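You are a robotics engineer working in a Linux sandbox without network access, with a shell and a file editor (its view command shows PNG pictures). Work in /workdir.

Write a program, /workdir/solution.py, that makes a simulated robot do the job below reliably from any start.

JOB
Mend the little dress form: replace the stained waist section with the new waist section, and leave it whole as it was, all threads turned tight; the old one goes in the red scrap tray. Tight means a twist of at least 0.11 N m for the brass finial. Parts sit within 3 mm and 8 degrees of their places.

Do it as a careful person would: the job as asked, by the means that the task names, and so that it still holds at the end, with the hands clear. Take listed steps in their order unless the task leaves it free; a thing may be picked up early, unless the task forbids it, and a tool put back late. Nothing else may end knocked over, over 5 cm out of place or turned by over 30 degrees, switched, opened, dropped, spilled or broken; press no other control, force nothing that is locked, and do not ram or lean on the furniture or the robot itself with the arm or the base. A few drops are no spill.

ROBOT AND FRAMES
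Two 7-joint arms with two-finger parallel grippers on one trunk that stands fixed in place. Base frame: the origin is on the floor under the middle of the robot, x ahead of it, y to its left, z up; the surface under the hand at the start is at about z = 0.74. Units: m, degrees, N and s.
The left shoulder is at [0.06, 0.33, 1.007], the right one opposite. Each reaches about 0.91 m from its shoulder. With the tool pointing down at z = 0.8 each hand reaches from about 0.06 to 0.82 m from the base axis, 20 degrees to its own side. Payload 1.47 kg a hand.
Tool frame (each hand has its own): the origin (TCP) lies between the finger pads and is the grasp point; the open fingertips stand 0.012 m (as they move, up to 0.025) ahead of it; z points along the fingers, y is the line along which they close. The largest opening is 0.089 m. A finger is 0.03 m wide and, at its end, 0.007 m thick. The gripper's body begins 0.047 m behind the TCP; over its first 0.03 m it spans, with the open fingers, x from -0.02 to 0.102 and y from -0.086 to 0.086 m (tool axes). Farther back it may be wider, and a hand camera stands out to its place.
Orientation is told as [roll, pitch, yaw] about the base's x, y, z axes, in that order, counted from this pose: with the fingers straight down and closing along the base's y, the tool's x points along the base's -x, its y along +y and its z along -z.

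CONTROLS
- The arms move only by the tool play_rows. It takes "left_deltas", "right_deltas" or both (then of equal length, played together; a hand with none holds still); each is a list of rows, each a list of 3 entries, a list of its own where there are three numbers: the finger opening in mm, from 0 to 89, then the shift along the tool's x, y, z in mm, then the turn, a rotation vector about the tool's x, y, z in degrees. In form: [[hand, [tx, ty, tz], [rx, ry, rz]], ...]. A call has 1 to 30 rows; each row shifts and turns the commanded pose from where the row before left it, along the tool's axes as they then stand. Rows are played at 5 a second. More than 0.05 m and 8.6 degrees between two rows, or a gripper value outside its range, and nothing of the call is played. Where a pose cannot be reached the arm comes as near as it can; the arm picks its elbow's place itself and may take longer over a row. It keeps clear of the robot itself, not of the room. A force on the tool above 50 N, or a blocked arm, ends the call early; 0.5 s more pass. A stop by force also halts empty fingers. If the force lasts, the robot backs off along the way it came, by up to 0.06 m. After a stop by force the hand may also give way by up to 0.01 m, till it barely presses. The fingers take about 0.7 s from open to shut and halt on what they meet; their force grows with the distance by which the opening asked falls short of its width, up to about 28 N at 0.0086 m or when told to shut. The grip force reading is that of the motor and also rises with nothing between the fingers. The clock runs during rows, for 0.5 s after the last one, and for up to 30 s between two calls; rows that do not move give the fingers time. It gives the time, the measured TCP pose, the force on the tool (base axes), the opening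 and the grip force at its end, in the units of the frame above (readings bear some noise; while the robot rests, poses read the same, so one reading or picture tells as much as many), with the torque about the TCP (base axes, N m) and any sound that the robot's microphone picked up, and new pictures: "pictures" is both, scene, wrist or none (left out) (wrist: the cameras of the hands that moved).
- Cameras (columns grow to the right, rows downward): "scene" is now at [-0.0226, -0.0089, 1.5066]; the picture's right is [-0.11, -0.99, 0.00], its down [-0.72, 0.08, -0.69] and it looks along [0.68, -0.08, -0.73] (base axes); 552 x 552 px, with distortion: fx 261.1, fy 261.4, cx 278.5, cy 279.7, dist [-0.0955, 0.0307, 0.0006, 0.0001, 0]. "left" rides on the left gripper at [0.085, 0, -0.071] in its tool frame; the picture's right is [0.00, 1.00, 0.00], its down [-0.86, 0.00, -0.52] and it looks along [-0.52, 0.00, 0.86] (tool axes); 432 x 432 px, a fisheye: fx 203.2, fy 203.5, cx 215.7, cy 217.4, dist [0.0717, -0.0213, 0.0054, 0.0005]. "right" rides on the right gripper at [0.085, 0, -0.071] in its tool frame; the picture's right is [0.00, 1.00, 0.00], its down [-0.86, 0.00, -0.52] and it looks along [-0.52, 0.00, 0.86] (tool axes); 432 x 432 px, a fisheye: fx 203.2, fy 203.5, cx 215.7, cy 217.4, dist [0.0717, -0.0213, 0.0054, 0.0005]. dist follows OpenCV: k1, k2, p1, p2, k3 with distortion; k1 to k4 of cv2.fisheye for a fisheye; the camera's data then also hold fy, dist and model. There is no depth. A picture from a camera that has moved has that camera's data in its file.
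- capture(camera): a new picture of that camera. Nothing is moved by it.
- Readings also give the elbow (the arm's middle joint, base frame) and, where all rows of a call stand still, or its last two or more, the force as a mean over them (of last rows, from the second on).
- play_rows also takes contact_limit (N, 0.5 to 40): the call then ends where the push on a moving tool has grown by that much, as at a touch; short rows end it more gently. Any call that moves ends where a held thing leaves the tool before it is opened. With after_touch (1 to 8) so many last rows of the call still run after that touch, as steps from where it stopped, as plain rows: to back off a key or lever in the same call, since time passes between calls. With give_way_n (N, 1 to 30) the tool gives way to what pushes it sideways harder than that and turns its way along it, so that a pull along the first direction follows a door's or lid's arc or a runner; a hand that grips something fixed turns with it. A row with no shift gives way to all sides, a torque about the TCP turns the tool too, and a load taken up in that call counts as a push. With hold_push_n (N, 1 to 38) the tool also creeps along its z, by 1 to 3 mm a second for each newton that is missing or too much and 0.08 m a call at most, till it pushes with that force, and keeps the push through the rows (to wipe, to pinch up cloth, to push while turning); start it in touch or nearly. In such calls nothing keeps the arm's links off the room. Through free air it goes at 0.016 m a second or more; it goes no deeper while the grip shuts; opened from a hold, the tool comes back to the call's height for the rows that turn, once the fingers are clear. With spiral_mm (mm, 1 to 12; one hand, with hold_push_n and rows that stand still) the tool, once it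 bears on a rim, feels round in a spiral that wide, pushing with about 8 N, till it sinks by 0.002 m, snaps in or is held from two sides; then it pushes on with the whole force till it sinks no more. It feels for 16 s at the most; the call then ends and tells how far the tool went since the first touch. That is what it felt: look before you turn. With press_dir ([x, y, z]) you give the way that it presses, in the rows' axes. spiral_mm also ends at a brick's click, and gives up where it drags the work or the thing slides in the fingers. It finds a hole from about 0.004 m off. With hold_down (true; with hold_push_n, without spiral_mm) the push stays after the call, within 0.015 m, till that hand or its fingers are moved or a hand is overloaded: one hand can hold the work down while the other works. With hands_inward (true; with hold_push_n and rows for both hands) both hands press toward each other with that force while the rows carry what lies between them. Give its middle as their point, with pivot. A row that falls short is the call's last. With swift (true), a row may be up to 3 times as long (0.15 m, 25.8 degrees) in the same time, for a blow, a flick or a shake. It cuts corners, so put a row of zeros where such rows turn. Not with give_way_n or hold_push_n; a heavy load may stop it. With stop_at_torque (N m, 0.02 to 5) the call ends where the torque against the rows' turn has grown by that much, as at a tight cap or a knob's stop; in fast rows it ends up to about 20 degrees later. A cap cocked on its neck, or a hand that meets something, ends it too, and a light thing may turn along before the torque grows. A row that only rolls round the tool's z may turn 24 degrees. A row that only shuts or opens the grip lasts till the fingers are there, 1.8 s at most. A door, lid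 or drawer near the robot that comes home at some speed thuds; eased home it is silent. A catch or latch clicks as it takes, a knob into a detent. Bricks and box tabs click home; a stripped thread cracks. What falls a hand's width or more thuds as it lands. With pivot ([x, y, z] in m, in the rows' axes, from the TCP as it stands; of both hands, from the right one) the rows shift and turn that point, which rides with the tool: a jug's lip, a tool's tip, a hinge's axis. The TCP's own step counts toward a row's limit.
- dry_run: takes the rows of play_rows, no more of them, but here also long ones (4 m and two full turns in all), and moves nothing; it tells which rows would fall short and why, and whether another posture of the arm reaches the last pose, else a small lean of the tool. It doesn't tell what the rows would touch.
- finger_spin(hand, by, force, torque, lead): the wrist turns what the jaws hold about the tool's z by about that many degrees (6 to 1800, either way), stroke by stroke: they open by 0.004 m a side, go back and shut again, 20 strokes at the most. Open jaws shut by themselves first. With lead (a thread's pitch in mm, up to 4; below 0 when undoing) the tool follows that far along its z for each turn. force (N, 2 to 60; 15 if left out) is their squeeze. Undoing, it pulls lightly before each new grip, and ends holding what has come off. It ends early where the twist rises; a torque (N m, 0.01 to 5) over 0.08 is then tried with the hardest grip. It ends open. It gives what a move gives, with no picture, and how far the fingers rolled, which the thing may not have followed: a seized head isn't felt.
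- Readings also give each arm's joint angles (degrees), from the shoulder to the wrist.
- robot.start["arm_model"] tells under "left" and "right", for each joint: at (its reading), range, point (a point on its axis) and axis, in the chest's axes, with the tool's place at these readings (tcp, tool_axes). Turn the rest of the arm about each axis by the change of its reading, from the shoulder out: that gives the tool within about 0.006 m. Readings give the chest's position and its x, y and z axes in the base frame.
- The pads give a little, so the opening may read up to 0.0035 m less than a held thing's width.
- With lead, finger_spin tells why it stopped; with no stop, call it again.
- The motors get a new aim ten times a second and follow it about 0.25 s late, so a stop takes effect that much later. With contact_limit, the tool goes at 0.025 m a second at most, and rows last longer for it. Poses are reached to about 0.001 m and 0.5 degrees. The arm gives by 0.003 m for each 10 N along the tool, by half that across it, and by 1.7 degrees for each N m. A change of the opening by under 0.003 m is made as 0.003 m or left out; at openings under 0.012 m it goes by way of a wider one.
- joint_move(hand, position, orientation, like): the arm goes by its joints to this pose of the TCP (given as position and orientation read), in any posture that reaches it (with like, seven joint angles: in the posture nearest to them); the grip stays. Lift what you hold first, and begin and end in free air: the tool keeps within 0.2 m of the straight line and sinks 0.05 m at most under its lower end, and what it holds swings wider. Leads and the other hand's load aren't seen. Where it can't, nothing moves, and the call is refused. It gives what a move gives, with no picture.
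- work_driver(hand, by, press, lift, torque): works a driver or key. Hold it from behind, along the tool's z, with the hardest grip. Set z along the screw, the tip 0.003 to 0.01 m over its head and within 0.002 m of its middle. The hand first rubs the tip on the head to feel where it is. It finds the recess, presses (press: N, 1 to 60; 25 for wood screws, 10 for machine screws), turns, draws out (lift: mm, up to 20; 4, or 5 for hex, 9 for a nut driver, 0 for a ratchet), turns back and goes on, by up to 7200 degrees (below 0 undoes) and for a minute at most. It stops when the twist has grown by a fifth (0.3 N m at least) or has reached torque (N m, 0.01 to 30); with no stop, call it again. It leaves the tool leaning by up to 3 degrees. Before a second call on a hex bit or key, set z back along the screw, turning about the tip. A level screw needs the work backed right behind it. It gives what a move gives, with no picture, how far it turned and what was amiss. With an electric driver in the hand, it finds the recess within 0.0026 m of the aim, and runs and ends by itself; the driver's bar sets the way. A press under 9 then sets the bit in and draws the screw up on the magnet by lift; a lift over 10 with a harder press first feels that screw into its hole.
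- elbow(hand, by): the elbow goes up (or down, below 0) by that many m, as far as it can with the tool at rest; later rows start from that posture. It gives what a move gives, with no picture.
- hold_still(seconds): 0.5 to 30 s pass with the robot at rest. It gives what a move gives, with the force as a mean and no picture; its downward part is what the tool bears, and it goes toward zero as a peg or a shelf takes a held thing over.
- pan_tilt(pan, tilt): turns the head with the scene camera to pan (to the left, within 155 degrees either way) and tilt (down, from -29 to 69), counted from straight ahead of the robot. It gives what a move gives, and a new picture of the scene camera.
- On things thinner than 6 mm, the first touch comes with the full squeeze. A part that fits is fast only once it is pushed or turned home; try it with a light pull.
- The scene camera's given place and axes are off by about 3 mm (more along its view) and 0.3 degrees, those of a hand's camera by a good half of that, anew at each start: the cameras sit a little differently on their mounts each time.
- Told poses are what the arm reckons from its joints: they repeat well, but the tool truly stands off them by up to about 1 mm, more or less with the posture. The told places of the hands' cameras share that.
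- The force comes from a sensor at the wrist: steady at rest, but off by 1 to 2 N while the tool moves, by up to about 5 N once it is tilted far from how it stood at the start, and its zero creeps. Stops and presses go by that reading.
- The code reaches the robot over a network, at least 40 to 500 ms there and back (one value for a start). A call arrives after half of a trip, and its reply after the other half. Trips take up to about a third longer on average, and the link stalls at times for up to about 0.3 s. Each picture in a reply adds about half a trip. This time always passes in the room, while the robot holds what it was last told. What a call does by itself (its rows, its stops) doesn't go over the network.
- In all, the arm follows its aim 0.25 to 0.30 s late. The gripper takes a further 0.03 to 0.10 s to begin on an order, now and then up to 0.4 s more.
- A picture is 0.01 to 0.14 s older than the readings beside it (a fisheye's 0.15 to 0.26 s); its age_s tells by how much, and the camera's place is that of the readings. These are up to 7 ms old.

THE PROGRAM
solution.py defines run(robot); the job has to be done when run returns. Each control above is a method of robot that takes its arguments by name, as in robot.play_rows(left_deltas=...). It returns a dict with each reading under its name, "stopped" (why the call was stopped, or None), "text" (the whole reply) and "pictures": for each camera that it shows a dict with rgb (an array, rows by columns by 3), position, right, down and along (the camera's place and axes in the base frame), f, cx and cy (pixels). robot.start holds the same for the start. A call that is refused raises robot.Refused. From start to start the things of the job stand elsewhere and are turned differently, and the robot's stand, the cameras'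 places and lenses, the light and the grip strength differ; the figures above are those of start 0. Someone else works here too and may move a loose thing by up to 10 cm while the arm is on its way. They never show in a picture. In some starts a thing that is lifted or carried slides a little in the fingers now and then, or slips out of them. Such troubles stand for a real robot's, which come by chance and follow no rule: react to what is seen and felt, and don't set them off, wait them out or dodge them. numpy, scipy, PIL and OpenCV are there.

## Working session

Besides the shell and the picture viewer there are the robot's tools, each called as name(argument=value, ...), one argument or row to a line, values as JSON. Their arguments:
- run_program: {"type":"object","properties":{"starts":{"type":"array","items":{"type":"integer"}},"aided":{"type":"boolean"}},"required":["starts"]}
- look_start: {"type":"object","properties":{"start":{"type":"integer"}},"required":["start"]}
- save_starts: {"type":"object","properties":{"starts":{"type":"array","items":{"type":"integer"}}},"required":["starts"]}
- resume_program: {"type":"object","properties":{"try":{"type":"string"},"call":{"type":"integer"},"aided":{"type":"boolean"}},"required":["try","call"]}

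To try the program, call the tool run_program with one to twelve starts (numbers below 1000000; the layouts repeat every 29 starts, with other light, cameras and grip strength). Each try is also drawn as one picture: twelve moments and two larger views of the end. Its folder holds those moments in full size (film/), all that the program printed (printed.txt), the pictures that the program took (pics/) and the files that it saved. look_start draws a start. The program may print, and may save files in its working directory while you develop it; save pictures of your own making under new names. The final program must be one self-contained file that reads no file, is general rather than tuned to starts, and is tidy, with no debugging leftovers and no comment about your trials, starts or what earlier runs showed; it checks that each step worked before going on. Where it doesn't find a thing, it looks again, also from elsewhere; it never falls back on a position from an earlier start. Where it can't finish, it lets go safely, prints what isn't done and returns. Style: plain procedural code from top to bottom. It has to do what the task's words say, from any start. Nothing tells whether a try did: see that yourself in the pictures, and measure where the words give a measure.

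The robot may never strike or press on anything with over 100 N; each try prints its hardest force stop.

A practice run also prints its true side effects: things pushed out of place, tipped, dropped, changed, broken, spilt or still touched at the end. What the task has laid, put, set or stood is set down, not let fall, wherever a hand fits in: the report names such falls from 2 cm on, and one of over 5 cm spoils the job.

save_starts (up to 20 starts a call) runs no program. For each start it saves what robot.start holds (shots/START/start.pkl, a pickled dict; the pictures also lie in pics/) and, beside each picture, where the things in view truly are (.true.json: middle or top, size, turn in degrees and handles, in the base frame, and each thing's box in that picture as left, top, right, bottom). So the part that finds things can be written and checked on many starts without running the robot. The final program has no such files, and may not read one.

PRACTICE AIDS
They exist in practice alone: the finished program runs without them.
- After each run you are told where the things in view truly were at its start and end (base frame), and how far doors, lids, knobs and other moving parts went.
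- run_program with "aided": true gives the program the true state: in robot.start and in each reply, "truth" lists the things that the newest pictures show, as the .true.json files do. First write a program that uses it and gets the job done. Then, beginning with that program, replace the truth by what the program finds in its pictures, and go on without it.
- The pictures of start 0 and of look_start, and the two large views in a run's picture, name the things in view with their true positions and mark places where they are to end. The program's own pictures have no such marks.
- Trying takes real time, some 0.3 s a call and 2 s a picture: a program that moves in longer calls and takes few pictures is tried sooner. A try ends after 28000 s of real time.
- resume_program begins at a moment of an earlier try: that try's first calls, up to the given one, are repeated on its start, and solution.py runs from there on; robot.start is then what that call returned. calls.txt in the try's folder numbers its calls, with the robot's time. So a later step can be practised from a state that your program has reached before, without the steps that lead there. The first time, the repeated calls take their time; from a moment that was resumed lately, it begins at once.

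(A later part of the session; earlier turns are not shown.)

```bash
cd /workdir && grep -n "range(3)\|TRIES" dev/main.py && cat dev/build.py && python3 dev/build.py tmp/clean.py && awk 'length>120{print FILENAME": "FNR": "length}' tmp/clean.py; wc -l tmp/clean.py
```

```text
59:TRIES = 6
509:    for _ in range(3):
656:    for _ in range(TRIES):
752:    for _ in range(3):
868:    for _ in range(3):
1120:        if len(tried) == TRIES:
1173:    for _ in range(3):
1186:    for _ in range(2 * TRIES):
1209:    for _ in range(3):
1224:    for _ in range(3):
1263:    for _ in range(TRIES):
1297:    for _ in range(3):
1353:    for _ in range(TRIES):
import sys
s=open('/workdir/dev/main.py').read()
if 'debug' in sys.argv: s+=open('/workdir/dev/dbg.py').read()
else: s=''.join(l for l in s.splitlines(True) if '#DBG' not in l)
open(sys.argv[-1] if sys.argv[-1].endswith('.py') and len(sys.argv)>1 else '/workdir/solution.py','w').write(s)
compile(s,'solution','exec'); print(len(s.splitlines()),'lines')
1400 lines
tmp/clean.py: 1131: 121
1400 tmp/clean.py
```

```bash
cd /workdir && sed -n 1,480p tmp/clean.py
```

```text
"""Mend the little dress form.

The finial is unscrewed, the parts above the waist are lifted off the post and laid in a row,
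the stained waist goes to the red tray, and the form is built up again on the new waist.
Everything is found with the hand cameras, by fitting the parts' outlines to the pictures.

A hand pose is (position, heading, tilt): the fingers point down at tilt 0 and lean towards
the heading as the tilt grows. A part's pose is (middle of its underside, axes).
"""
import cv2
import numpy as np
from scipy.ndimage import gaussian_filter1d
from scipy.spatial import cKDTree
from scipy.spatial.transform import Rotation

# Heights in m.
TABLE = 0.74
TRAY_FLOOR = 0.744
BODY_BASE = 0.795
BAR_TOP = 0.967
STUD_TOP = 0.981
THREAD_LENGTH = 0.006
SEAT = {'finial': 0.969, 'neck': 0.949, 'shoulder': 0.927, 'chest': 0.905, 'bust': 0.883,
        'rib': 0.861, 'old waist': 0.839, 'new waist': 0.839}
UPPER_PARTS = ['finial', 'neck', 'shoulder', 'chest', 'bust', 'rib']
ROUND_PARTS = ['finial', 'neck']

# Shapes in mm. The body: height, half length, depth to the front, depth to the back.
BODY = [(0, 41.8, 26.2, 28.8), (11, 43, 26.3, 32.3), (22, 42.8, 26.4, 31.3), (33, 38.9, 25.3, 27.8),
        (44, 33.2, 23.2, 23.8), (55, 31.6, 22.1, 22), (66, 31.4, 22.5, 21.5), (77, 33.9, 23.8, 21.6),
        (88, 36.7, 29.2, 23.7), (99, 38, 33.5, 23.8), (110, 39.2, 32.1, 24.7), (121, 40, 27, 24.7),
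        (132, 43, 22.8, 24), (138, 46.3, 20.6, 22.6), (143, 44.6, 19.2, 20.6), (148, 35, 17.6, 18.1),
        (154, 18.6, 14.4, 14.9)]
FINIAL = [(0, 13.4), (17.2, 13.45), (21, 6), (22, 5), (27.7, 7.6), (31.2, 5), (34, 2.3)]
NECK = [(0, 14.1), (10, 14.1), (20, 14.1)]

# Colours after white balance: warmth, greenness and how far each may stray.
COLOUR = {'cream': (0.42, 0.075, 0.2, 0.055), 'brown': (0.65, -0.055, 0.4, 0.06),
          'brass': (1.4, 0.35, 0.6, 0.17), 'red': (1.1, -0.5, 0.5, 0.25),
          'green': (-0.08, 0.17, 0.15, 0.09), 'grey': (0, 0, 0.14, 0.06)}

# How freely a fit may shift (m) and turn (rad) a shape, about the base's axes.
STANDING = (0.02, 0.02, 1e-4, 1e-4, 1e-4, 0.4)
LEVEL = (0.01, 0.01, 0.003, 1e-4, 1e-4, 0.4)
NEAR_BY = (0.002, 0.002, 0.001, 0.03, 0.03, 0.07)
ANY_WAY = (0.01, 0.01, 0.005, 0.15, 0.15, 0.15)
GOOD_FIT = 0.5

CELL = 0.0025
GRID = np.stack(np.meshgrid(np.arange(0.1, 0.95, CELL), np.arange(-0.6, 0.7, CELL), 0, indexing='ij'), -1)[:, :, 0]

SIDE = {'left': 1, 'right': -1}
SIDE_TILT = 60
SAFE_HEIGHT = 1.05
ROW = {'finial': 0.565, 'neck': 0.495, 'shoulder': 0.41, 'chest': 0.3, 'bust': 0.195, 'rib': 0.095,
       'old waist': 0, 'new waist': 0}
TIGHT = 0.14    # N m, the least twist that is accepted for the finial
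FIRM = 0.25     # N m, the twist at which tightening ends at the latest
TRIES = 6

READING = {}    # the robot's newest readings
GRIP = {}       # hand: the opening asked for, mm
LENS = {}       # hand: white balance and mounting error of its camera
HELD = {}       # hand: name of the part it carries, and that part's pose in the tool's axes
PLACE = {}      # name: pose of a part that is off the form, as last seen
FORM = {}       # the form's pose, the parts on it and what is known of its post
BENCH = {}      # trays, free surface, the row and the hands' tasks


class Unfinished(Exception):
    """The job cannot go on."""


class Lost(Exception):
    """The part is not where it should be and has to be looked for."""


def up(height):
    return np.array([0, 0, height])


def at_height(point, height):
    return np.array([point[0], point[1], height])


def towards(heading):
    return np.array([np.cos(np.radians(heading)), np.sin(np.radians(heading)), 0])


def bearing(vector):
    return np.degrees(np.arctan2(vector[1], vector[0]))


def wrap(angle):
    return (angle + 180) % 360 - 180


def apart(a, b):
    return np.linalg.norm(np.asarray(a)[..., :2] - np.asarray(b)[..., :2], axis=-1)


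def turned(yaw, pitch=0):
    return Rotation.from_euler('yz', [pitch, yaw], degrees=True).as_matrix()


# ---------------------------------------------------------------- shapes

def ring(height, half, front, back, squareness):
    angle = np.linspace(0, 2 * np.pi, 48, endpoint=False)
    x, y = (np.sign(v) * np.abs(v) ** (2 / squareness) for v in (np.cos(angle), np.sin(angle)))
    return np.stack([half * x, np.where(y < 0, front, back) * y, np.full(48, height)], 1) / 1000


def body_rings(low, high):
    """The body's outlines between two heights, measured from the lower one."""
    low, high = (round((height - BODY_BASE) * 1000) for height in (low, high))
    return np.array([ring(z - low, *size, 2.35) for z, *size in BODY if low <= z <= high])


def shape_of(name):
    if name == 'finial':
        rings, hole, colour = np.array([ring(z, r, r, r, 2) for z, r in FINIAL]), None, 'brass'
    elif name == 'neck':
        rings, hole, colour = np.array([ring(z, r, r, r, 2) for z, r in NECK]), ring(0, 8, 8, 8, 2), 'brown'
    else:
        rings, hole, colour = body_rings(SEAT[name], SEAT[name] + 0.022), ring(0, 7, 3.6, 3.6, 20), 'cream'
    front, back = rings[..., 1].min(), rings[..., 1].max()
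    return {'rings': rings, 'hole': hole, 'colour': colour, 'height': rings[..., 2].max(),
            'width': (back - front) * 1000, 'middle': (back + front) / 2}


SHAPE = {name: shape_of(name) for name in SEAT}


def body_up_to(height):
    return {'rings': body_rings(BODY_BASE, height), 'hole': None, 'colour': 'cream'}


def centre_of(name, pose):
    return pose[0] + pose[1] @ [0, SHAPE[name]['middle'], SHAPE[name]['height'] / 2]


def points_of(name, pose):
    return SHAPE[name]['rings'].reshape(-1, 3) @ pose[1].T + pose[0]


# ---------------------------------------------------------------- pictures

def project(view, points):
    offset = points - view['position']
    x, y, z = offset @ view['right'], offset @ view['down'], offset @ view['along']
    radius = np.hypot(x, y) + 1e-12
    angle = np.arctan2(radius, z)
    scale = angle * np.polyval([*view['dist'][3::-1], 1], angle ** 2) / radius
    return np.stack([view['cx'] + view['f'] * x * scale, view['cy'] + view['fy'] * y * scale], -1)


def sample(view, pixels):
    pixels = pixels.astype(np.float32)
    return cv2.remap(view['rgb'], pixels[..., 0], pixels[..., 1], cv2.INTER_LINEAR)


def from_above(view, height):
    return sample(view, project(view, GRID + up(height)))


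def chroma(rgb):
    red, green, blue = np.moveaxis(np.log(rgb + 8), -1, 0)
    return red - blue, green - (red + blue) / 2


def likeness(rgb, colour):
    warmth, greenness = chroma(rgb)
    warm, green, warm_spread, green_spread = COLOUR[colour]
    return 1 / (1 + (((warmth - warm) / warm_spread) ** 2 + ((greenness - green) / green_spread) ** 2) ** 2 / 2)


def smooth(image, size):
    return cv2.blur(np.float32(image), (int(size / CELL) | 1,) * 2)


def camera_axes(view):
    return np.array([view['right'], view['down'], view['along']])


def white_balance(view):
    """Gains that make the table grey. Its colour is close to that of the white gripper, low in the picture."""
    warm, green = chroma(np.median(view['rgb'][370:420, 130:300], (0, 1)))
    rgb = from_above(view, TABLE)[(abs(GRID[..., 0] - 0.42) < 0.12) & (abs(GRID[..., 1]) < 0.45)]
    warmth, greenness = chroma(rgb)
    grey = np.median(rgb[(abs(warmth - warm + 0.09) < 0.25) & (abs(greenness - green) < 0.06) & (rgb.mean(1) > 70)], 0)
    return grey.mean() / grey


def view_of(picture, hand):
    """A picture with its highlights spread out, its colour cast taken off and burnt-out red made up from the rest."""
    view = {key: np.array(picture[key], float)
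            for key in ('position', 'right', 'down', 'along', 'f', 'fy', 'cx', 'cy', 'dist')}
    rgb = np.float32(picture['rgb'])
    view['rgb'] = rgb + np.float32(0.013) * np.maximum(rgb - 190, 0) ** 2
    if hand not in LENS:
        LENS[hand] = {'white': white_balance(view), 'shift': np.zeros(3), 'checks': 0}
    view['rgb'] *= LENS[hand]['white']
    red, green, blue = np.moveaxis(view['rgb'], -1, 0)
    view['rgb'][..., 0] = np.maximum(red, (rgb[..., 0] > 248) * green * np.sqrt(green / (blue + 1)))
    view['position'] += LENS[hand]['shift'] @ camera_axes(view)
    return view


def outline(view, rings, count):
    """Pixels round the outline of a stack of rings, their outward normals and their places in space."""
    pixels = project(view, rings)
    corner, zoom = pixels.min((0, 1)), 400 / np.ptp(pixels, axis=(0, 1)).max()
    drawn = np.round((pixels - corner) * zoom + 2).astype(np.int32)
    mask = np.zeros((405, 405), np.uint8)
    for k in range(max(1, len(drawn) - 1)):
        cv2.fillConvexPoly(mask, cv2.convexHull(drawn[k:k + 2].reshape(-1, 2)), 1)
    line = max(cv2.findContours(mask, cv2.RETR_EXTERNAL, cv2.CHAIN_APPROX_NONE)[0], key=len)[:, 0].astype(float)
    chosen = np.linspace(0, len(line), count, endpoint=False).astype(int)
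    tangent = gaussian_filter1d(line, 6, 0, order=1, mode='wrap')[chosen]
    normal = tangent[:, ::-1] * [-1, 1] / (np.linalg.norm(tangent, axis=1, keepdims=True) + 1e-9)
    line = (gaussian_filter1d(line, 3, 0, mode='wrap')[chosen] - 2) / zoom + corner
    return line, normal, rings.reshape(-1, 3)[cKDTree(pixels.reshape(-1, 2)).query(line)[1]]


def find_edges(view, line, normal, reach, colour, contrast):
    """How far along each normal the colour ends, and how sure that is."""
    steps = np.arange(-reach - 2.5, reach + 2.6, 0.5)
    rgb = sample(view, line[:, None] + steps[:, None] * normal[:, None])
    like = likeness(gaussian_filter1d(rgb, 1, 1), colour)
    slope = gaussian_filter1d(rgb, 1.4, 1, order=1) * 4 / (rgb.mean((1, 2), keepdims=True) + 15)
    red, green, blue = np.moveaxis(slope, -1, 0)
    strength = np.sqrt(slope.mean(2) ** 2 + 4 * (red - blue) ** 2 + 4 * (2 * green - red - blue) ** 2)
    before, here, after = strength[:, 4:-6], strength[:, 5:-5], strength[:, 6:-4]
    merit = (here >= before) * (here > after) * here / (here + 0.25)
    merit *= (like[:, :-10] + 0.1) * (1.15 - contrast * like[:, 10:])
    best = np.arange(len(line)), (merit / (1 + (steps[5:-5] / (0.7 * reach)) ** 2)).argmax(1)
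    between = (before - after)[best] / np.minimum((before - 2 * here + after)[best], -1e-6) / 4
    return steps[best[1] + 5] + np.clip(between, -0.3, 0.3), np.minimum(merit[best] / 0.4, 1)


def pull_to_edges(view, shape, pose, freedom, with_hole, shares):
    """Move a shape towards the edges that lie within these shares of its size, step by step."""
    position, axes = pose
    freedom, total = np.array(freedom), np.zeros(6)
    size = np.ptp(project(view, shape['rings'] @ axes.T + position), axis=(0, 1)).max()
    for share in shares:
        reach = float(np.clip(round(share * size), 2, 16))
        line, normal, places = outline(view, shape['rings'] @ axes.T + position, 100)
        found = [(normal, places, *find_edges(view, line, normal, reach, shape['colour'], 1))]
        if with_hole and shape['hole'] is not None and share <= 0.03 and abs(axes[2, 2]) > 0.7:
            rim = shape['hole'] + up(shape['height'] * (axes[2, 2] > 0))
            line, normal, places = outline(view, rim[None] @ axes.T + position, 24)
            found.append((-normal, places, *find_edges(view, line, -normal, reach, shape['colour'], 0.15)))
        normal, places, offset, sureness = map(np.concatenate, zip(*found))
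        basis = np.eye(3)[:, None]
        motions = np.concatenate([basis + 0 * places, np.cross(basis, places - position)]) * 1e-5
        effect = ((project(view, places + motions) - project(view, places)) * normal).sum(2).T * 1e5 * freedom
        step = np.zeros(6)
        for spread in (reach / 2, reach / 4, max(reach / 6, 0.4)):
            weighted = effect.T * sureness / (1 + ((offset - effect @ step) / spread) ** 2)
            step = np.linalg.solve(weighted @ effect + 2 * np.eye(6), weighted @ offset - 2 * total)
        total += step
        position = position + (step * freedom)[:3]
        axes = Rotation.from_rotvec((step * freedom)[3:]).as_matrix() @ axes
    return (position, axes), np.mean(sureness / (1 + ((offset - effect @ step) / 0.8) ** 2))


def best_of(fits):
    return max(fits, key=lambda result: result[1], default=(None, 0))


def fit(view, shape, pose, freedom, with_hole=True):
    """Move a shape till its outline lies on the picture's edges. Gives the pose and a quality from 0 to 1."""
    shares = (0.15, 0.11, 0.08, 0.05, 0.03, 0.02, 0.015, 0.015)
    return best_of(pull_to_edges(view, shape, pose, freedom, with_hole, shares[first:]) for first in (0, 4))


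def stripe_vote(view, name, pose):
    """Only a section's front has a black stripe: 1 if the side in view agrees, -1 if not, 0 if neither shows."""
    girth, brim = SHAPE[name]['rings'][[1, 2 if pose[1][2, 2] > 0 else 0]]
    for face in (-1, 1):
        depth = (face * girth[:, 1]).max()
        overhang = (face * brim[:, 1]).max() - depth
        spots = np.array([[x, face * depth, girth[0, 2]] for x in np.linspace(-0.01, 0.01, 9)]) @ pose[1].T + pose[0]
        sight = view['position'] - spots[4]
        if overhang < 0.003 and face * pose[1][:, 1] @ sight > 0.4 * np.linalg.norm(sight):
            shade = sample(view, project(view, spots)[None])[0].mean(1)
            return -face if shade[3:6].min() < 0.65 * min(shade[0], shade[-1]) else face
    return 0


def floor_at(point):
    in_tray = apart(point, BENCH['tray']) < 0.075 or apart(point, BENCH['spares']) < 0.07
    return TRAY_FLOOR if in_tray else TABLE


def resting_poses(name, centre):
    """The ways in which a part can lie with its centre at this place."""
    if name in ROUND_PARTS:
        pitches = (90, 119) if name == 'finial' else (90,)
        ways = [turned(BENCH['row yaw'])] + [turned(yaw, pitch) for yaw in range(0, 360, 30) for pitch in pitches]
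    else:
        ways = [turned(yaw, pitch) for yaw in range(0, 360, 30) for pitch in (0, 180)]
    for axes in ways:
        pose = (np.zeros(3), axes)
        yield at_height(centre - centre_of(name, pose), floor_at(centre) - points_of(name, pose)[:, 2].min()), axes


def colour_patches(view, name):
    """For each cell of the table, how much of a patch as wide as the part has its colour. The form is left out."""
    like = likeness(from_above(view, TABLE + 0.018), SHAPE[name]['colour'])
    for height in np.arange(BODY_BASE - 0.02, body_top() + 0.01, 0.02):
        share = (height - TABLE - 0.018) / (view['position'][2] - TABLE - 0.018)
        like *= apart(GRID + share * (view['position'] - GRID), FORM['pose'][0]) > 0.046
    return smooth(like * BENCH['top'], SHAPE[name]['width'] / 1000)


def spot_part(view, name, near, radius):
    """Fit the part to the patches of its colour on the table, the best fit first."""
    shape = SHAPE[name]
    like = colour_patches(view, name) * (apart(GRID, near) < radius)
    for other, pose in PLACE.items():
        if other != name and SHAPE[other]['colour'] == shape['colour']:
            like *= apart(GRID, pose[0]) > 0.035
    found = []
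    while like.max() > 0.35 and len(found) < 5:
        peak = GRID[np.unravel_index(like.argmax(), like.shape)]
        patch = (apart(GRID, peak) < 0.03) & (like > 0.8 * like.max())
        fits = [fit(view, shape, pose, LEVEL) for pose in resting_poses(name, GRID[patch].mean(0))]
        if name not in ROUND_PARTS:
            fits = [(pose, quality + 0.1 * min(stripe_vote(view, name, pose), 0) + 0.02 * (pose[1][2, 2] - 1))
                    for pose, quality in fits]
        found.append(best_of(fits))
        like *= apart(GRID, peak) > 0.05
    return sorted(found, key=lambda result: -result[1])


def spot_form(views):
    """The dark round foot with the cream body over it."""
    span = np.arange(-30, 31) * CELL
    radius = np.hypot(*np.meshgrid(span, span))
    inside, outside = abs(radius - 0.052) < 0.006, abs(radius - 0.068) < 0.006
    template = np.float32(outside / outside.sum() - inside / inside.sum())
    score = 0
    for view in views:
        rim = cv2.filter2D(np.log(from_above(view, TABLE + 0.004).mean(2) + 30), -1, template)
        cream = smooth(likeness(from_above(view, BODY_BASE + 0.02), 'cream'), 0.06)
        score = score + np.maximum(rim, 0) * (cream + 0.1) * (GRID[..., 0] > 0.3)
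    return GRID[np.unravel_index(score.argmax(), score.shape)] + up(BODY_BASE) if score.max() > 0.1 else None


def spot_tray(views):
    """The corners of the red tray's rim."""
    red = np.max([likeness(from_above(view, TABLE + 0.02), 'red') for view in views], 0) > 0.5
    count, labels, stats, _ = cv2.connectedComponentsWithStats(np.uint8(red))
    for k in 1 + np.argsort(-stats[1:, cv2.CC_STAT_AREA])[:2]:
        box = cv2.minAreaRect(np.float32(GRID[labels == k][:, :2]))
        if abs(min(box[1]) - 0.132) < 0.015 and abs(max(box[1]) - 0.152) < 0.015:
            return cv2.boxPoints(box).astype(float)
    return None


def map_table(views):
    """Where the table top is, and where it is bare."""
    bare = 0
    for view in views:
        rgb = from_above(view, TABLE)
        lit = rgb.mean(2) > 0.4 * np.percentile(rgb.mean(2), 75)
        bare = np.maximum(bare, lit * (likeness(rgb, 'grey') + likeness(rgb, 'green') > 0.5))
    BENCH['bare'] = smooth(bare, 0.03) > 0.8
    off_table = (BENCH['bare'][:, abs(GRID[0, :, 1]) < 0.3].mean(1) < 0.5) & (GRID[:, 0, 0] < 0.4)
    BENCH['edge'] = GRID[off_table, 0, 0].max(initial=0.19) - 0.008
    BENCH['top'] = GRID[..., 0] > BENCH['edge']
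    BENCH['bare'] &= BENCH['top']


# ---------------------------------------------------------------- room for the hand

def tool_axes(heading, tilt):
    return turned(heading, -tilt) @ np.diag([1, -1, -1])


def cells(points):
    return np.clip(np.round((points[..., :2] - GRID[0, 0, :2]) / CELL).astype(int), 0, np.array(GRID.shape[:2]) - 1)


def height_map(without=None):
    """How high the things on the table stand, with a margin round them."""
    heights = np.where(~BENCH['bare'] & (GRID[..., 0] > BENCH['edge'] + 0.2), TABLE + 0.06, 0).astype(np.float32)
    heights[(apart(GRID, BENCH['tray']) < 0.12) | (apart(GRID, BENCH['spares']) < 0.1)] = 0
    cv2.polylines(heights, [cells(BENCH['rim'])[:, ::-1].astype(np.int32)], True, TABLE + 0.025, 2)
    for name, pose in PLACE.items():
        if name != without:
            points = points_of(name, pose)
            cv2.fillConvexPoly(heights, cv2.convexHull(cells(points)[:, ::-1].astype(np.int32)), points[:, 2].max())
    distance = apart(GRID, FORM['pose'][0])
    heights[distance < 0.1] = np.minimum(heights[distance < 0.1], TABLE + 0.025)
    heights[distance < 0.058] = SEAT['neck'] + 0.008
    heights[distance < 0.025] = 1.012
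    return cv2.dilate(heights, np.ones((3, 3)))


def hand_points(opening):
    """Points that fill the fingers, the gripper's body, the camera and the wrist, in the tool's axes."""
    half = opening / 2000
    boxes = [((-0.015, 0.015), (half, half + 0.01), (0, 0.02)), ((-0.015, 0.015), (half, half + 0.02), (-0.045, 0)),
             ((-0.02, 0.02), (0, 0.086), (-0.08, -0.047)), ((0.02, 0.11), (0, 0.035), (-0.11, -0.068)),
             ((-0.058, 0.04), (0, 0.04), (-0.12, -0.084)), ((-0.05, 0.05), (0, 0.05), (-0.3, -0.12))]
    points = np.vstack([np.stack(np.meshgrid(*(np.linspace(a, b, int((b - a) / 0.012) + 2) for a, b in box)), -1)
                        .reshape(-1, 3) for box in boxes])
    return np.vstack([points, points * [1, -1, 1]])


def is_clear(heights, points, poses):
    for position, heading, tilt in poses:
        placed = points @ tool_axes(heading, tilt).T + position
        if np.any(placed[:, 2] < heights[tuple(cells(placed).T)]):
            return False
    return True


def bulk(hand, opening):
    points = hand_points(opening)
    return np.vstack([points, points_of(*HELD[hand])]) if hand in HELD else points


# ---------------------------------------------------------------- moving

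def within_wrist(hand, heading):
    """The heading, counted within the one turn that this wrist can make."""
    return wrap(heading + 40 * SIDE[hand]) - 40 * SIDE[hand]


def measured_axes(hand):
    return Rotation.from_euler('xyz', READING[hand + '_orientation'], degrees=True).as_matrix() @ np.diag([-1, 1, -1])


def hand_pose(hand):
    axes = measured_axes(hand)
    heading = within_wrist(hand, bearing(axes[:, 1]) + 90)
    tilt = np.degrees(np.arctan2(axes[:, 2] @ towards(heading), -axes[2, 2]))
    return np.array(READING[hand + '_position']), heading, tilt


def raised(pose, height):
    return pose[0] + up(height), pose[1], pose[2]


def poses_along(start, path, step, turn):
    poses = []
    for goal in path:
        swing = np.hypot(goal[1] - start[1], goal[2] - start[2])
        count = int(max(np.linalg.norm(goal[0] - start[0]) / step, swing / turn)) + 1
        poses += [tuple(a + (b - a) * k / count for a, b in zip(start, goal)) for k in range(1, count + 1)]
        start = goal
    return poses


def rows_along(hand, path, step, turn):
    position, axes, rows = hand_pose(hand)[0], measured_axes(hand), []
    for goal, heading, tilt in poses_along(hand_pose(hand), path, step, turn):
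        goal_axes = tool_axes(heading, tilt)
        rows.append([GRIP[hand], (axes.T @ (goal - position) * 1000).tolist(),
                     Rotation.from_matrix(axes.T @ goal_axes).as_rotvec(degrees=True).tolist()])
        position, axes = goal, goal_axes
    return rows


def still(hand, count=1):
    return [[GRIP[hand], [0, 0, 0], [0, 0, 0]]] * count


def gap(hand):
    return READING[hand + '_finger_gap'] * 1000


def play(robot, hand, rows, **options):
    """Play rows; True if nothing stopped them. Raises Lost when a carried part leaves the fingers."""
    for first in range(0, len(rows), 30):
```

```bash
cd /workdir && sed -n 480,940p tmp/clean.py
```

```text
    for first in range(0, len(rows), 30):
        READING.update(robot.play_rows(**{hand + '_deltas': rows[first:first + 30]}, **options))
        if hand in HELD and (gap(hand) < GRIP[hand] + 5 or 'left the tool' in str(READING['stopped'])):
            del HELD[hand]
            raise Lost
        if READING['stopped']:
            return False
    return True


def move(robot, hand, *path, step=0.04, **options):
    """Go through these poses in straight lines; True if the last one is reached."""
    unhindered = play(robot, hand, rows_along(hand, path, step, 7), **options)
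    return unhindered and np.linalg.norm(hand_pose(hand)[0] - path[-1][0]) < 0.008


def rise(robot, hand, height):
    move(robot, hand, raised(hand_pose(hand), height), step=0.02)


def rise_to(robot, hand, height):
    if hand_pose(hand)[0][2] < height - 0.002:
        rise(robot, hand, height - hand_pose(hand)[0][2])


def settle(robot, hand, pose):
    for _ in range(3):
        if np.linalg.norm(hand_pose(hand)[0] - pose[0]) > 0.0006 or abs(hand_pose(hand)[1] - pose[1]) > 1:
            move(robot, hand, pose, step=0.01)


def set_grip(robot, hand, opening):
    GRIP[hand] = float(min(opening, 89))
    play(robot, hand, still(hand))


def route(hand, goal):
    """The lowest way to the goal that keeps the hand and its load off the things on the table."""
    start, heights, points = hand_pose(hand), height_map(), bulk(hand, max(gap(hand), GRIP[hand]))
    points = np.vstack([points, points + measured_axes(hand).T @ up(-0.01)])
    if is_clear(heights, points, poses_along(start, [goal], 0.015, 5)):
        return [goal]
    for level in (0.85, 0.95, SAFE_HEIGHT):
        first, last = (raised(pose, max(level - pose[0][2], 0)) for pose in (start, goal))
        if is_clear(heights, points, poses_along(first, [last], 0.015, 5)):
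            break
    return [first, last, goal]


def go_to(robot, hand, goal, *onward):
    """Go to the goal if it and the onward poses are in reach from the arm's posture; True once there."""
    way = route(hand, goal)
    try:
        trial = robot.dry_run(**{hand + '_deltas': rows_along(hand, [*way, *onward], 0.25, 40)})
    except robot.Refused:
        return False
    if 'every row is in reach' not in trial['text']:
        return False
    there = move(robot, hand, *way)
    if READING['stopped']:
        rise(robot, hand, 0.06)
        BENCH['knocks'] += 1
        if BENCH['knocks'] > 2:
            raise Unfinished(f'the {hand} arm keeps meeting something')
    return there


def unwind(robot, hand, position, heading):
    """Swing the arm into a posture like its first one; False if it finds no way from here."""
    try:
        READING.update(robot.joint_move(hand=hand, position=position.tolist(), orientation=[0, 0, wrap(heading + 180)],
                                        like=robot.start[hand + '_joint angles']))
    except robot.Refused:
        return False
    return True


def rest(robot, hand):
    """Take the hand up and to its own side, out of the other's way, and unwind the arm if need be."""
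    position, heading = np.array([0.27, 0.45 * SIDE[hand], 1.27]), -130 * SIDE[hand]
    there = np.linalg.norm(hand_pose(hand)[0] - position) < 0.02 or go_to(robot, hand, (position, heading, 0))
    if there and READING[hand + '_joint angles'][5] >= 0:
        return
    rise_to(robot, hand, 1.17)
    for share in (0, 0.2, 0.3, 0.5, 1, 1):
        if hand_pose(hand)[0][2] > 1.11 and unwind(robot, hand, position, heading):
            return
        _, wound, tilt = hand_pose(hand)
        move(robot, hand, (position, wound + share * (heading - wound), tilt - share * tilt))
    if np.linalg.norm(hand_pose(hand)[0] - position) > 0.1:
        raise Unfinished(f'the {hand} arm cannot get clear of the table')


def travel(robot, hand, goal, *onward):
    """Go to the goal with the other hand out of the way, an empty hand also by way of its resting place."""
    if any(abs(heading + 40 * SIDE[hand]) > 165 for _, heading, _ in (goal, *onward)):
        return False
    rest(robot, 'left' if hand == 'right' else 'right')
    if go_to(robot, hand, goal, *onward):
        return True
    if hand in HELD:
        return False
    rest(robot, hand)
    return go_to(robot, hand, goal, *onward)


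def look(robot, hand):
    play(robot, hand, still(hand), pictures='wrist')
    return view_of(READING['pictures'][hand], hand)


# ---------------------------------------------------------------- finding things

def hand_for(point):
    return 'left' if point[1] > 0 else 'right'


def overviews(robot, near):
    """Pictures of the table from one high place after another, the nearest first."""
    places = sorted([(0.42, 0.05, 0), (0.42, 0.3, 0), (0.42, -0.2, 0)], key=lambda place: apart(place, near))
    for x, y, tilt in places + [(0.5, 0.15, -15), (0.36, -0.05, 20)]:
        hand = next(iter(HELD), hand_for((x, y)))
        if travel(robot, hand, (np.array([x, y, 1.09]), -170 * SIDE[hand], tilt)):
            yield look(robot, hand)


def survey(robot):
    """Find the form, the trays and the free part of the table."""
    views = [view_of(robot.start['pictures'][hand], hand) for hand in SIDE]
    for shift in ([0.05, 0.08, 0], [-0.08, 0.05, 0.03], [0.1, -0.08, 0], None):
        centre, rim = spot_form(views), spot_tray(views)
        if centre is not None and rim is not None:
            break
        if shift is None:
            raise Unfinished('the dress form or the red tray is not to be seen')
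        position, heading, tilt = hand_pose('left')
        move(robot, 'left', (position + shift, heading, tilt))
        views.append(look(robot, 'left'))
    map_table(views)
    FORM.update(pose=(centre, turned(-90)), parts=['old waist', *UPPER_PARTS[::-1]], bias=[])
    BENCH.update(rim=rim, tray=rim.mean(0), spares=centre, turner=hand_for(centre), knocks=0)
    green = np.max([smooth(likeness(from_above(view, TABLE + 0.008), 'green'), 0.11) for view in views], 0)
    score = green * np.max([colour_patches(view, 'new waist') for view in views], 0)
    BENCH['spares'] = GRID[np.unravel_index(score.argmax(), score.shape)]


def body_top():
    return min(SEAT['neck'], SEAT[FORM['parts'][-1]] + 0.022) if FORM['parts'] else SEAT['new waist']


def see_form(view, afresh=False):
    """Update the form's pose from a picture, in which it may have one more section on; False if it does not show."""
    shapes = [body_up_to(top) for top in {body_top(), min(body_top() + 0.022, SEAT['neck'])}]
    pose, quality = best_of(fit(view, shape, FORM['pose'], STANDING) for shape in shapes)
    if afresh or quality < 0.6:
        centres = [centre for centre in (pose[0], spot_form([view])) if centre is not None]
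        yaws = bearing(FORM['pose'][1][:, 0]) + (np.arange(0, 360, 30) if afresh else np.array([-25, 0, 25]))
        pose, quality = best_of(fit(view, shape, (centre, turned(yaw)), STANDING)
                                for shape in shapes for centre in centres for yaw in yaws)
    if quality > 0.4:
        FORM['pose'] = pose
    return quality > 0.4


def watch_form(robot, hand, viewpoint, afresh=False):
    """Go to the pose that viewpoint() gives and look at the form, till it is seen to stand still there."""
    elsewhere = overviews(robot, FORM['pose'][0])
    for _ in range(TRIES):
        before = FORM['pose']
        if not travel(robot, hand, viewpoint()):
            rest(robot, hand)
            continue
        view = look(robot, hand)
        if not see_form(view, afresh):
            if not any(see_form(other, afresh) for other in elsewhere):
                break
        elif apart(before[0], FORM['pose'][0]) < 0.008 and before[1][:, 0] @ FORM['pose'][1][:, 0] > 0.995:
            return view
    raise Unfinished('the dress form is not to be seen standing')


def plan_row():
    """Choose the hand that carries the parts and the line on the table where they wait."""
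    yaw = bearing(FORM['pose'][1][:, 0])
    hand = 'left' if wrap(2 * yaw + 184) > 0 else 'right'
    x = min(FORM['pose'][0][0] - 0.15, BENCH['tray'][0] - 0.16, 0.37)
    BENCH.update({'carrier': hand, 'row x': max(x, 0.32, BENCH['edge'] + 0.07), 'row yaw': 90 * np.sign(yaw),
                  'turn': 0 if yaw * SIDE[hand] < 0 else 180})


def grip_on(hand, name, pose, heading, tilt):
    """The hand pose that takes an upright part, with the finger tips just above its underside."""
    lean = np.radians(tilt)
    height = 0.0247 * np.cos(lean) + 0.015 * abs(np.sin(lean)) + 0.0012
    position = at_height(centre_of(name, pose), pose[0][2] + height) - 0.0115 * np.sin(lean) * towards(heading)
    return position, within_wrist(hand, heading), tilt


def side_grip(name, pose):
    return grip_on(BENCH['carrier'], name, pose, bearing(pose[1][:, 0]) + BENCH['turn'], SIDE_TILT)


def on_post(height):
    return at_height(FORM['pose'][0], height), FORM['pose'][1]


def loose_seat(name):
    """The height to which the part slides down the post."""
    return SEAT[name] + THREAD_LENGTH * (name == 'finial')


def over_post():
    position, heading, tilt = side_grip('neck', on_post(1.018))
    return position - 0.03 * towards(heading), heading, tilt


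def beside_post():
    """From here the form shows past a part in the hand."""
    position, heading, tilt = side_grip('neck', on_post(STUD_TOP + 0.008))
    return position - 0.09 * towards(heading) - [0.11, 0, 0], heading, tilt


def height_on_post(view, name):
    """The height of the part's underside if it is on the post, else None."""
    seat, scores = loose_seat(name), {}
    for height in [seat] + [height for height in (BAR_TOP, STUD_TOP) if height > seat]:
        expected, gain = on_post(height), 0
        if height == seat and name not in ROUND_PARTS:
            without, with_it = (fit(view, body_up_to(top), FORM['pose'], STANDING) for top in (seat, seat + 0.022))
            expected, gain = (at_height(with_it[0][0], seat), with_it[0][1]), with_it[1] - without[1]
        pose, quality = fit(view, SHAPE[name], expected, NEAR_BY, with_hole=False)
        scores[height] = quality + gain - 40 * np.linalg.norm(pose[0] - expected[0])
    return max(scores, key=scores.get) if max(scores.values()) > 0.41 else None


def check_post(robot, name):
    """Look whether the part is on the post, and note how high."""
    if name in FORM['parts']:
        FORM['parts'].remove(name)
    FORM['height'] = height_on_post(watch_form(robot, BENCH['carrier'], beside_post), name)
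    if FORM['height'] is not None:
        FORM['parts'].append(name)
    return FORM['height'] is not None


def look_at_front(robot, pose):
    """A close, slanting picture of a part on the table: of its front if there is room, else of another side."""
    hand = hand_for(pose[0])
    GRIP[hand] = 89.0
    front = bearing(-pose[1][:, 1])
    for heading in (front, front + 180, front + 25, front - 25, -170 * SIDE[hand], -90 * SIDE[hand]):
        for height, distance in ((0.87, 0.06), (0.95, 0.11), (SAFE_HEIGHT, 0.17)):
            viewpoint = at_height(pose[0] + distance * towards(heading), height), within_wrist(hand, heading), 0
            if is_clear(height_map(), hand_points(89), [raised(viewpoint, -0.02)]) and travel(robot, hand, viewpoint):
                return look(robot, hand)
    return None


def inspect(robot, name, pose):
    """Look whether the part lies about here, and look again till its stripe tells which way round."""
    PLACE.pop(name, None)
    for _ in range(3):
        view = look_at_front(robot, pose)
        pose, quality = best_of(spot_part(view, name, pose[0], 0.06) if view else ())
        if quality < GOOD_FIT:
            break
        PLACE[name] = pose
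        if name in ROUND_PARTS or stripe_vote(view, name, pose) > 0:
            break
    return name in PLACE


def search(robot, name, near):
    """Look over the table for a part, from one place after another."""
    PLACE.pop(name, None)
    for view in overviews(robot, near):
        found = spot_part(view, name, near, 0.55)
        if any(quality > 0.35 and inspect(robot, name, pose) for pose, quality in found[:2]):
            return
    raise Unfinished(f'the {name} is not to be found')


def follow(view, name):
    """Update a part's place from a close picture; gives how far it has moved."""
    before = PLACE[name]
    pose, quality = fit(view, SHAPE[name], before, LEVEL)
    if quality < GOOD_FIT:
        pose, quality = best_of(spot_part(view, name, before[0], 0.14))
        if quality > GOOD_FIT and name not in ROUND_PARTS and pose[1][:, 0] @ before[1][:, 0] < 0.5:
            quality = 0
    if quality < GOOD_FIT:
        raise Lost
    PLACE[name] = at_height(pose[0], pose[0][2] + floor_at(pose[0]) - points_of(name, pose)[:, 2].min()), pose[1]
    return apart(centre_of(name, pose), centre_of(name, before))


def check_camera(view, hand, name):
    """A section on the table stands at a known height: correct the camera's place by it."""
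    if name in UPPER_PARTS and name not in ROUND_PARTS and LENS[hand]['checks'] < 4:
        error = fit(view, SHAPE[name], PLACE[name], LEVEL)[0][0][2] - PLACE[name][0][2]
        LENS[hand]['checks'] += 1
        LENS[hand]['shift'] = LENS[hand]['shift'] - camera_axes(view) @ up(error / LENS[hand]['checks'])


def held_pose(hand):
    position, axes = HELD[hand][1]
    return hand_pose(hand)[0] + measured_axes(hand) @ position, measured_axes(hand) @ axes


def hold(hand, name, pose):
    axes = measured_axes(hand)
    HELD[hand] = name, (axes.T @ (pose[0] - hand_pose(hand)[0]), axes.T @ pose[1])


def see_held(view, hand):
    """Measure how the part sits in the fingers; False if that does not show."""
    name, expected = HELD[hand][0], held_pose(hand)
    ahead = 0.008 * towards(hand_pose(hand)[1])
    starts = [(expected[0] + shift, expected[1]) for shift in (0, ahead, -ahead, up(-0.008))]
    pose, quality = best_of(fit(view, SHAPE[name], start, ANY_WAY) for start in starts)
    if name in ROUND_PARTS:
        pose = pose[0], Rotation.align_vectors([pose[1][:, 2]], [expected[1][:, 2]])[0].as_matrix() @ expected[1]
    if pose[1][2, 2] > np.cos(np.radians(13 if name in ROUND_PARTS else 6)):
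        level = turned(bearing(pose[1][:, 0]))
        position = fit(view, SHAPE[name], (pose[0], level), LEVEL)[0][0]
        has_slid = abs(position[2] - expected[0][2]) > 0.004
        pose = position if has_slid else at_height(position, expected[0][2]), level
    if quality > 0.35:
        hold(hand, name, pose)
    return quality > 0.35


# ---------------------------------------------------------------- turning the finial

def twist(robot, hand, angle, rate=24, pitch=0, shift=(0, 0, 0), **options):
    """Turn the hand about the upright through its grasp point, clockwise from above, sinking a pitch (mm) a turn."""
    lean = np.radians(BENCH['lean'])
    down = np.array([-np.sin(lean), 0, np.cos(lean)])
    count = int(np.ceil(abs(angle) / min(rate, 8 if lean else 24))) or 8
    if 'hold_push_n' in options:
        options['press_dir'] = down.tolist()
    way = down * pitch * angle / 360 + measured_axes(hand).T @ shift * 1000
    return play(robot, hand, [[GRIP[hand], (way / count).tolist(), (down * angle / count).tolist()]] * count, **options)


def plan_strokes(robot):
    """Choose the least lean of the hand at which it can work round the finial."""
    hand, centre = BENCH['turner'], FORM['pose'][0]
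    middle = bearing(centre - [0.06, 0.33 * SIDE[hand], 0])
    for lean, swing in ((0, 120), (20, 55), (30, 40)):
        if travel(robot, hand, *((at_height(centre, SAFE_HEIGHT), middle + k * swing, lean) for k in (0, -1, 1))):
            BENCH.update(lean=lean, swing=swing, middle=middle)
            return
    raise Unfinished('the finial is out of reach')


def see_finial(view, near):
    starts = [near] + [near + 0.008 * towards(way) for way in range(0, 360, 60)]
    pose, quality = best_of(fit(view, SHAPE['finial'], (start, np.eye(3)), LEVEL) for start in starts)
    return pose[0] if quality > 0.4 else None


def centre_on_finial(robot):
    """Put the open fingers round the finial and give the middle of its underside.

    Looks from three sides tell the finial's place apart from the camera's mounting error.
    """
    hand, middle, swing, lean = (BENCH[key] for key in ('turner', 'middle', 'swing', 'lean'))
    GRIP[hand] = 60.0
    for _ in range(3):
        view = watch_form(robot, hand, lambda: (at_height(FORM['pose'][0], SAFE_HEIGHT), middle, lean))
        near = see_finial(view, on_post(SEAT['finial'] + 0.003)[0])
        if near is None or not move(robot, hand, (at_height(near, 1.003), middle, lean), step=0.005, contact_limit=3):
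            continue
        seen, terms = [], []
        for heading in (middle, middle - swing, middle + swing):
            twist(robot, hand, hand_pose(hand)[1] - heading)
            seen.append(see_finial(look(robot, hand), near))
            terms.append(np.hstack([np.eye(2), turned(heading)[:2, :2]]))
        if all(place is not None for place in seen):
            solution = np.linalg.lstsq(np.vstack(terms), np.array(seen)[:, :2].ravel(), rcond=None)[0]
            return at_height(solution, np.mean(seen, 0)[2])
    raise Unfinished('the finial is not to be seen on the post')


def grip_finial(robot, centre, heading, lift):
    """Go round with open fingers and take the finial, which stands this much over its seat."""
    hand, lean = BENCH['turner'], BENCH['lean']
    set_grip(robot, hand, 42)
    twist(robot, hand, hand_pose(hand)[1] - heading)
    height = grip_on(hand, 'finial', on_post(SEAT['finial'] + max(lift, 0.001) + 0.002), heading, lean)[0][2]
    settle(robot, hand, (at_height(centre, height), heading, lean))
    set_grip(robot, hand, 13)
    if abs(gap(hand) - SHAPE['finial']['width']) > 4:
        raise Unfinished('the fingers do not find the finial')


def leave_finial(robot):
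    set_grip(robot, BENCH['turner'], 60)
    rise_to(robot, BENCH['turner'], SAFE_HEIGHT)


def unscrew_finial(robot, lift=0):
    """Turn the finial till a light pull lifts it, and leave it standing on the stud.

    A finial that binds at the start of the thread is run in a little first.
    """
    hand, middle, swing = (BENCH[key] for key in ('turner', 'middle', 'swing'))
    centre, binds = centre_on_finial(robot), lift > 0
    if not lift:
        FORM['tight height'] = centre[2]
        grip_finial(robot, centre, middle - swing, lift)
        twist(robot, hand, 0, hold_push_n=4)
        twist(robot, hand, -30, rate=2, hold_push_n=4, stop_at_torque=0.3)
    for _ in range(int(4000 / (2 * swing))):
        near_end = lift > 0.85 * THREAD_LENGTH
        if near_end and binds:
            grip_finial(robot, centre, middle + swing, lift)
            twist(robot, hand, min(2 * swing, 110), pitch=1, stop_at_torque=0.15)
        grip_finial(robot, centre, middle - swing, lift)
        start = hand_pose(hand)[1]
        binds = not twist(robot, hand, -2 * swing, pitch=1, stop_at_torque=0.1 if near_end else 0.22)
        lift = min(lift + (hand_pose(hand)[1] - start) / 360000, THREAD_LENGTH)
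        if lift > 0.85 * THREAD_LENGTH:
            pose = hand_pose(hand)
            free = move(robot, hand, raised(pose, 0.0025), step=0.001, contact_limit=3)
            move(robot, hand, pose, step=0.002)
            if free:
                leave_finial(robot)
                FORM['height'] = loose_seat('finial')
                return
    raise Unfinished('the finial does not come loose')


def tighten(robot, centre, lift):
    """Turn the finial home in small steps, pressing the form on the table and yielding sideways; gives its twist."""
    hand, heading, twists = BENCH['turner'], BENCH['middle'] + 40, []
    set_grip(robot, hand, 42)
    twist(robot, hand, hand_pose(hand)[1] - heading)
    play(robot, hand, still(hand, 2))
    idle_force, idle_twist = np.array(READING[hand + '_ft_force']), READING[hand + '_moment'][2]
    grip_finial(robot, centre, heading, lift)
    for angle in [0] + [6] * 13:
        strain = at_height(READING[hand + '_ft_force'] - idle_force, 0)
        twist(robot, hand, angle, rate=3, shift=0.0003 * strain, hold_push_n=5)
        twists.append(READING[hand + '_moment'][2] - idle_twist)
        if twists[-1] > FIRM or sum(value > TIGHT for value in twists) == 3:
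            break
    return max(twists)


def screw_on_finial(robot):
    """Screw the finial down from where it stands on the stud till it is as low as it was; gives its twist."""
    hand, middle, swing = (BENCH[key] for key in ('turner', 'middle', 'swing'))
    rest(robot, hand)
    centre = centre_on_finial(robot)
    lift = centre[2] - FORM['tight height']
    for stroke in range(int(5000 / (2 * swing))):
        grip_finial(robot, centre, middle + swing, lift)
        start = hand_pose(hand)[1]
        if stroke * 2 * swing < 400:
```

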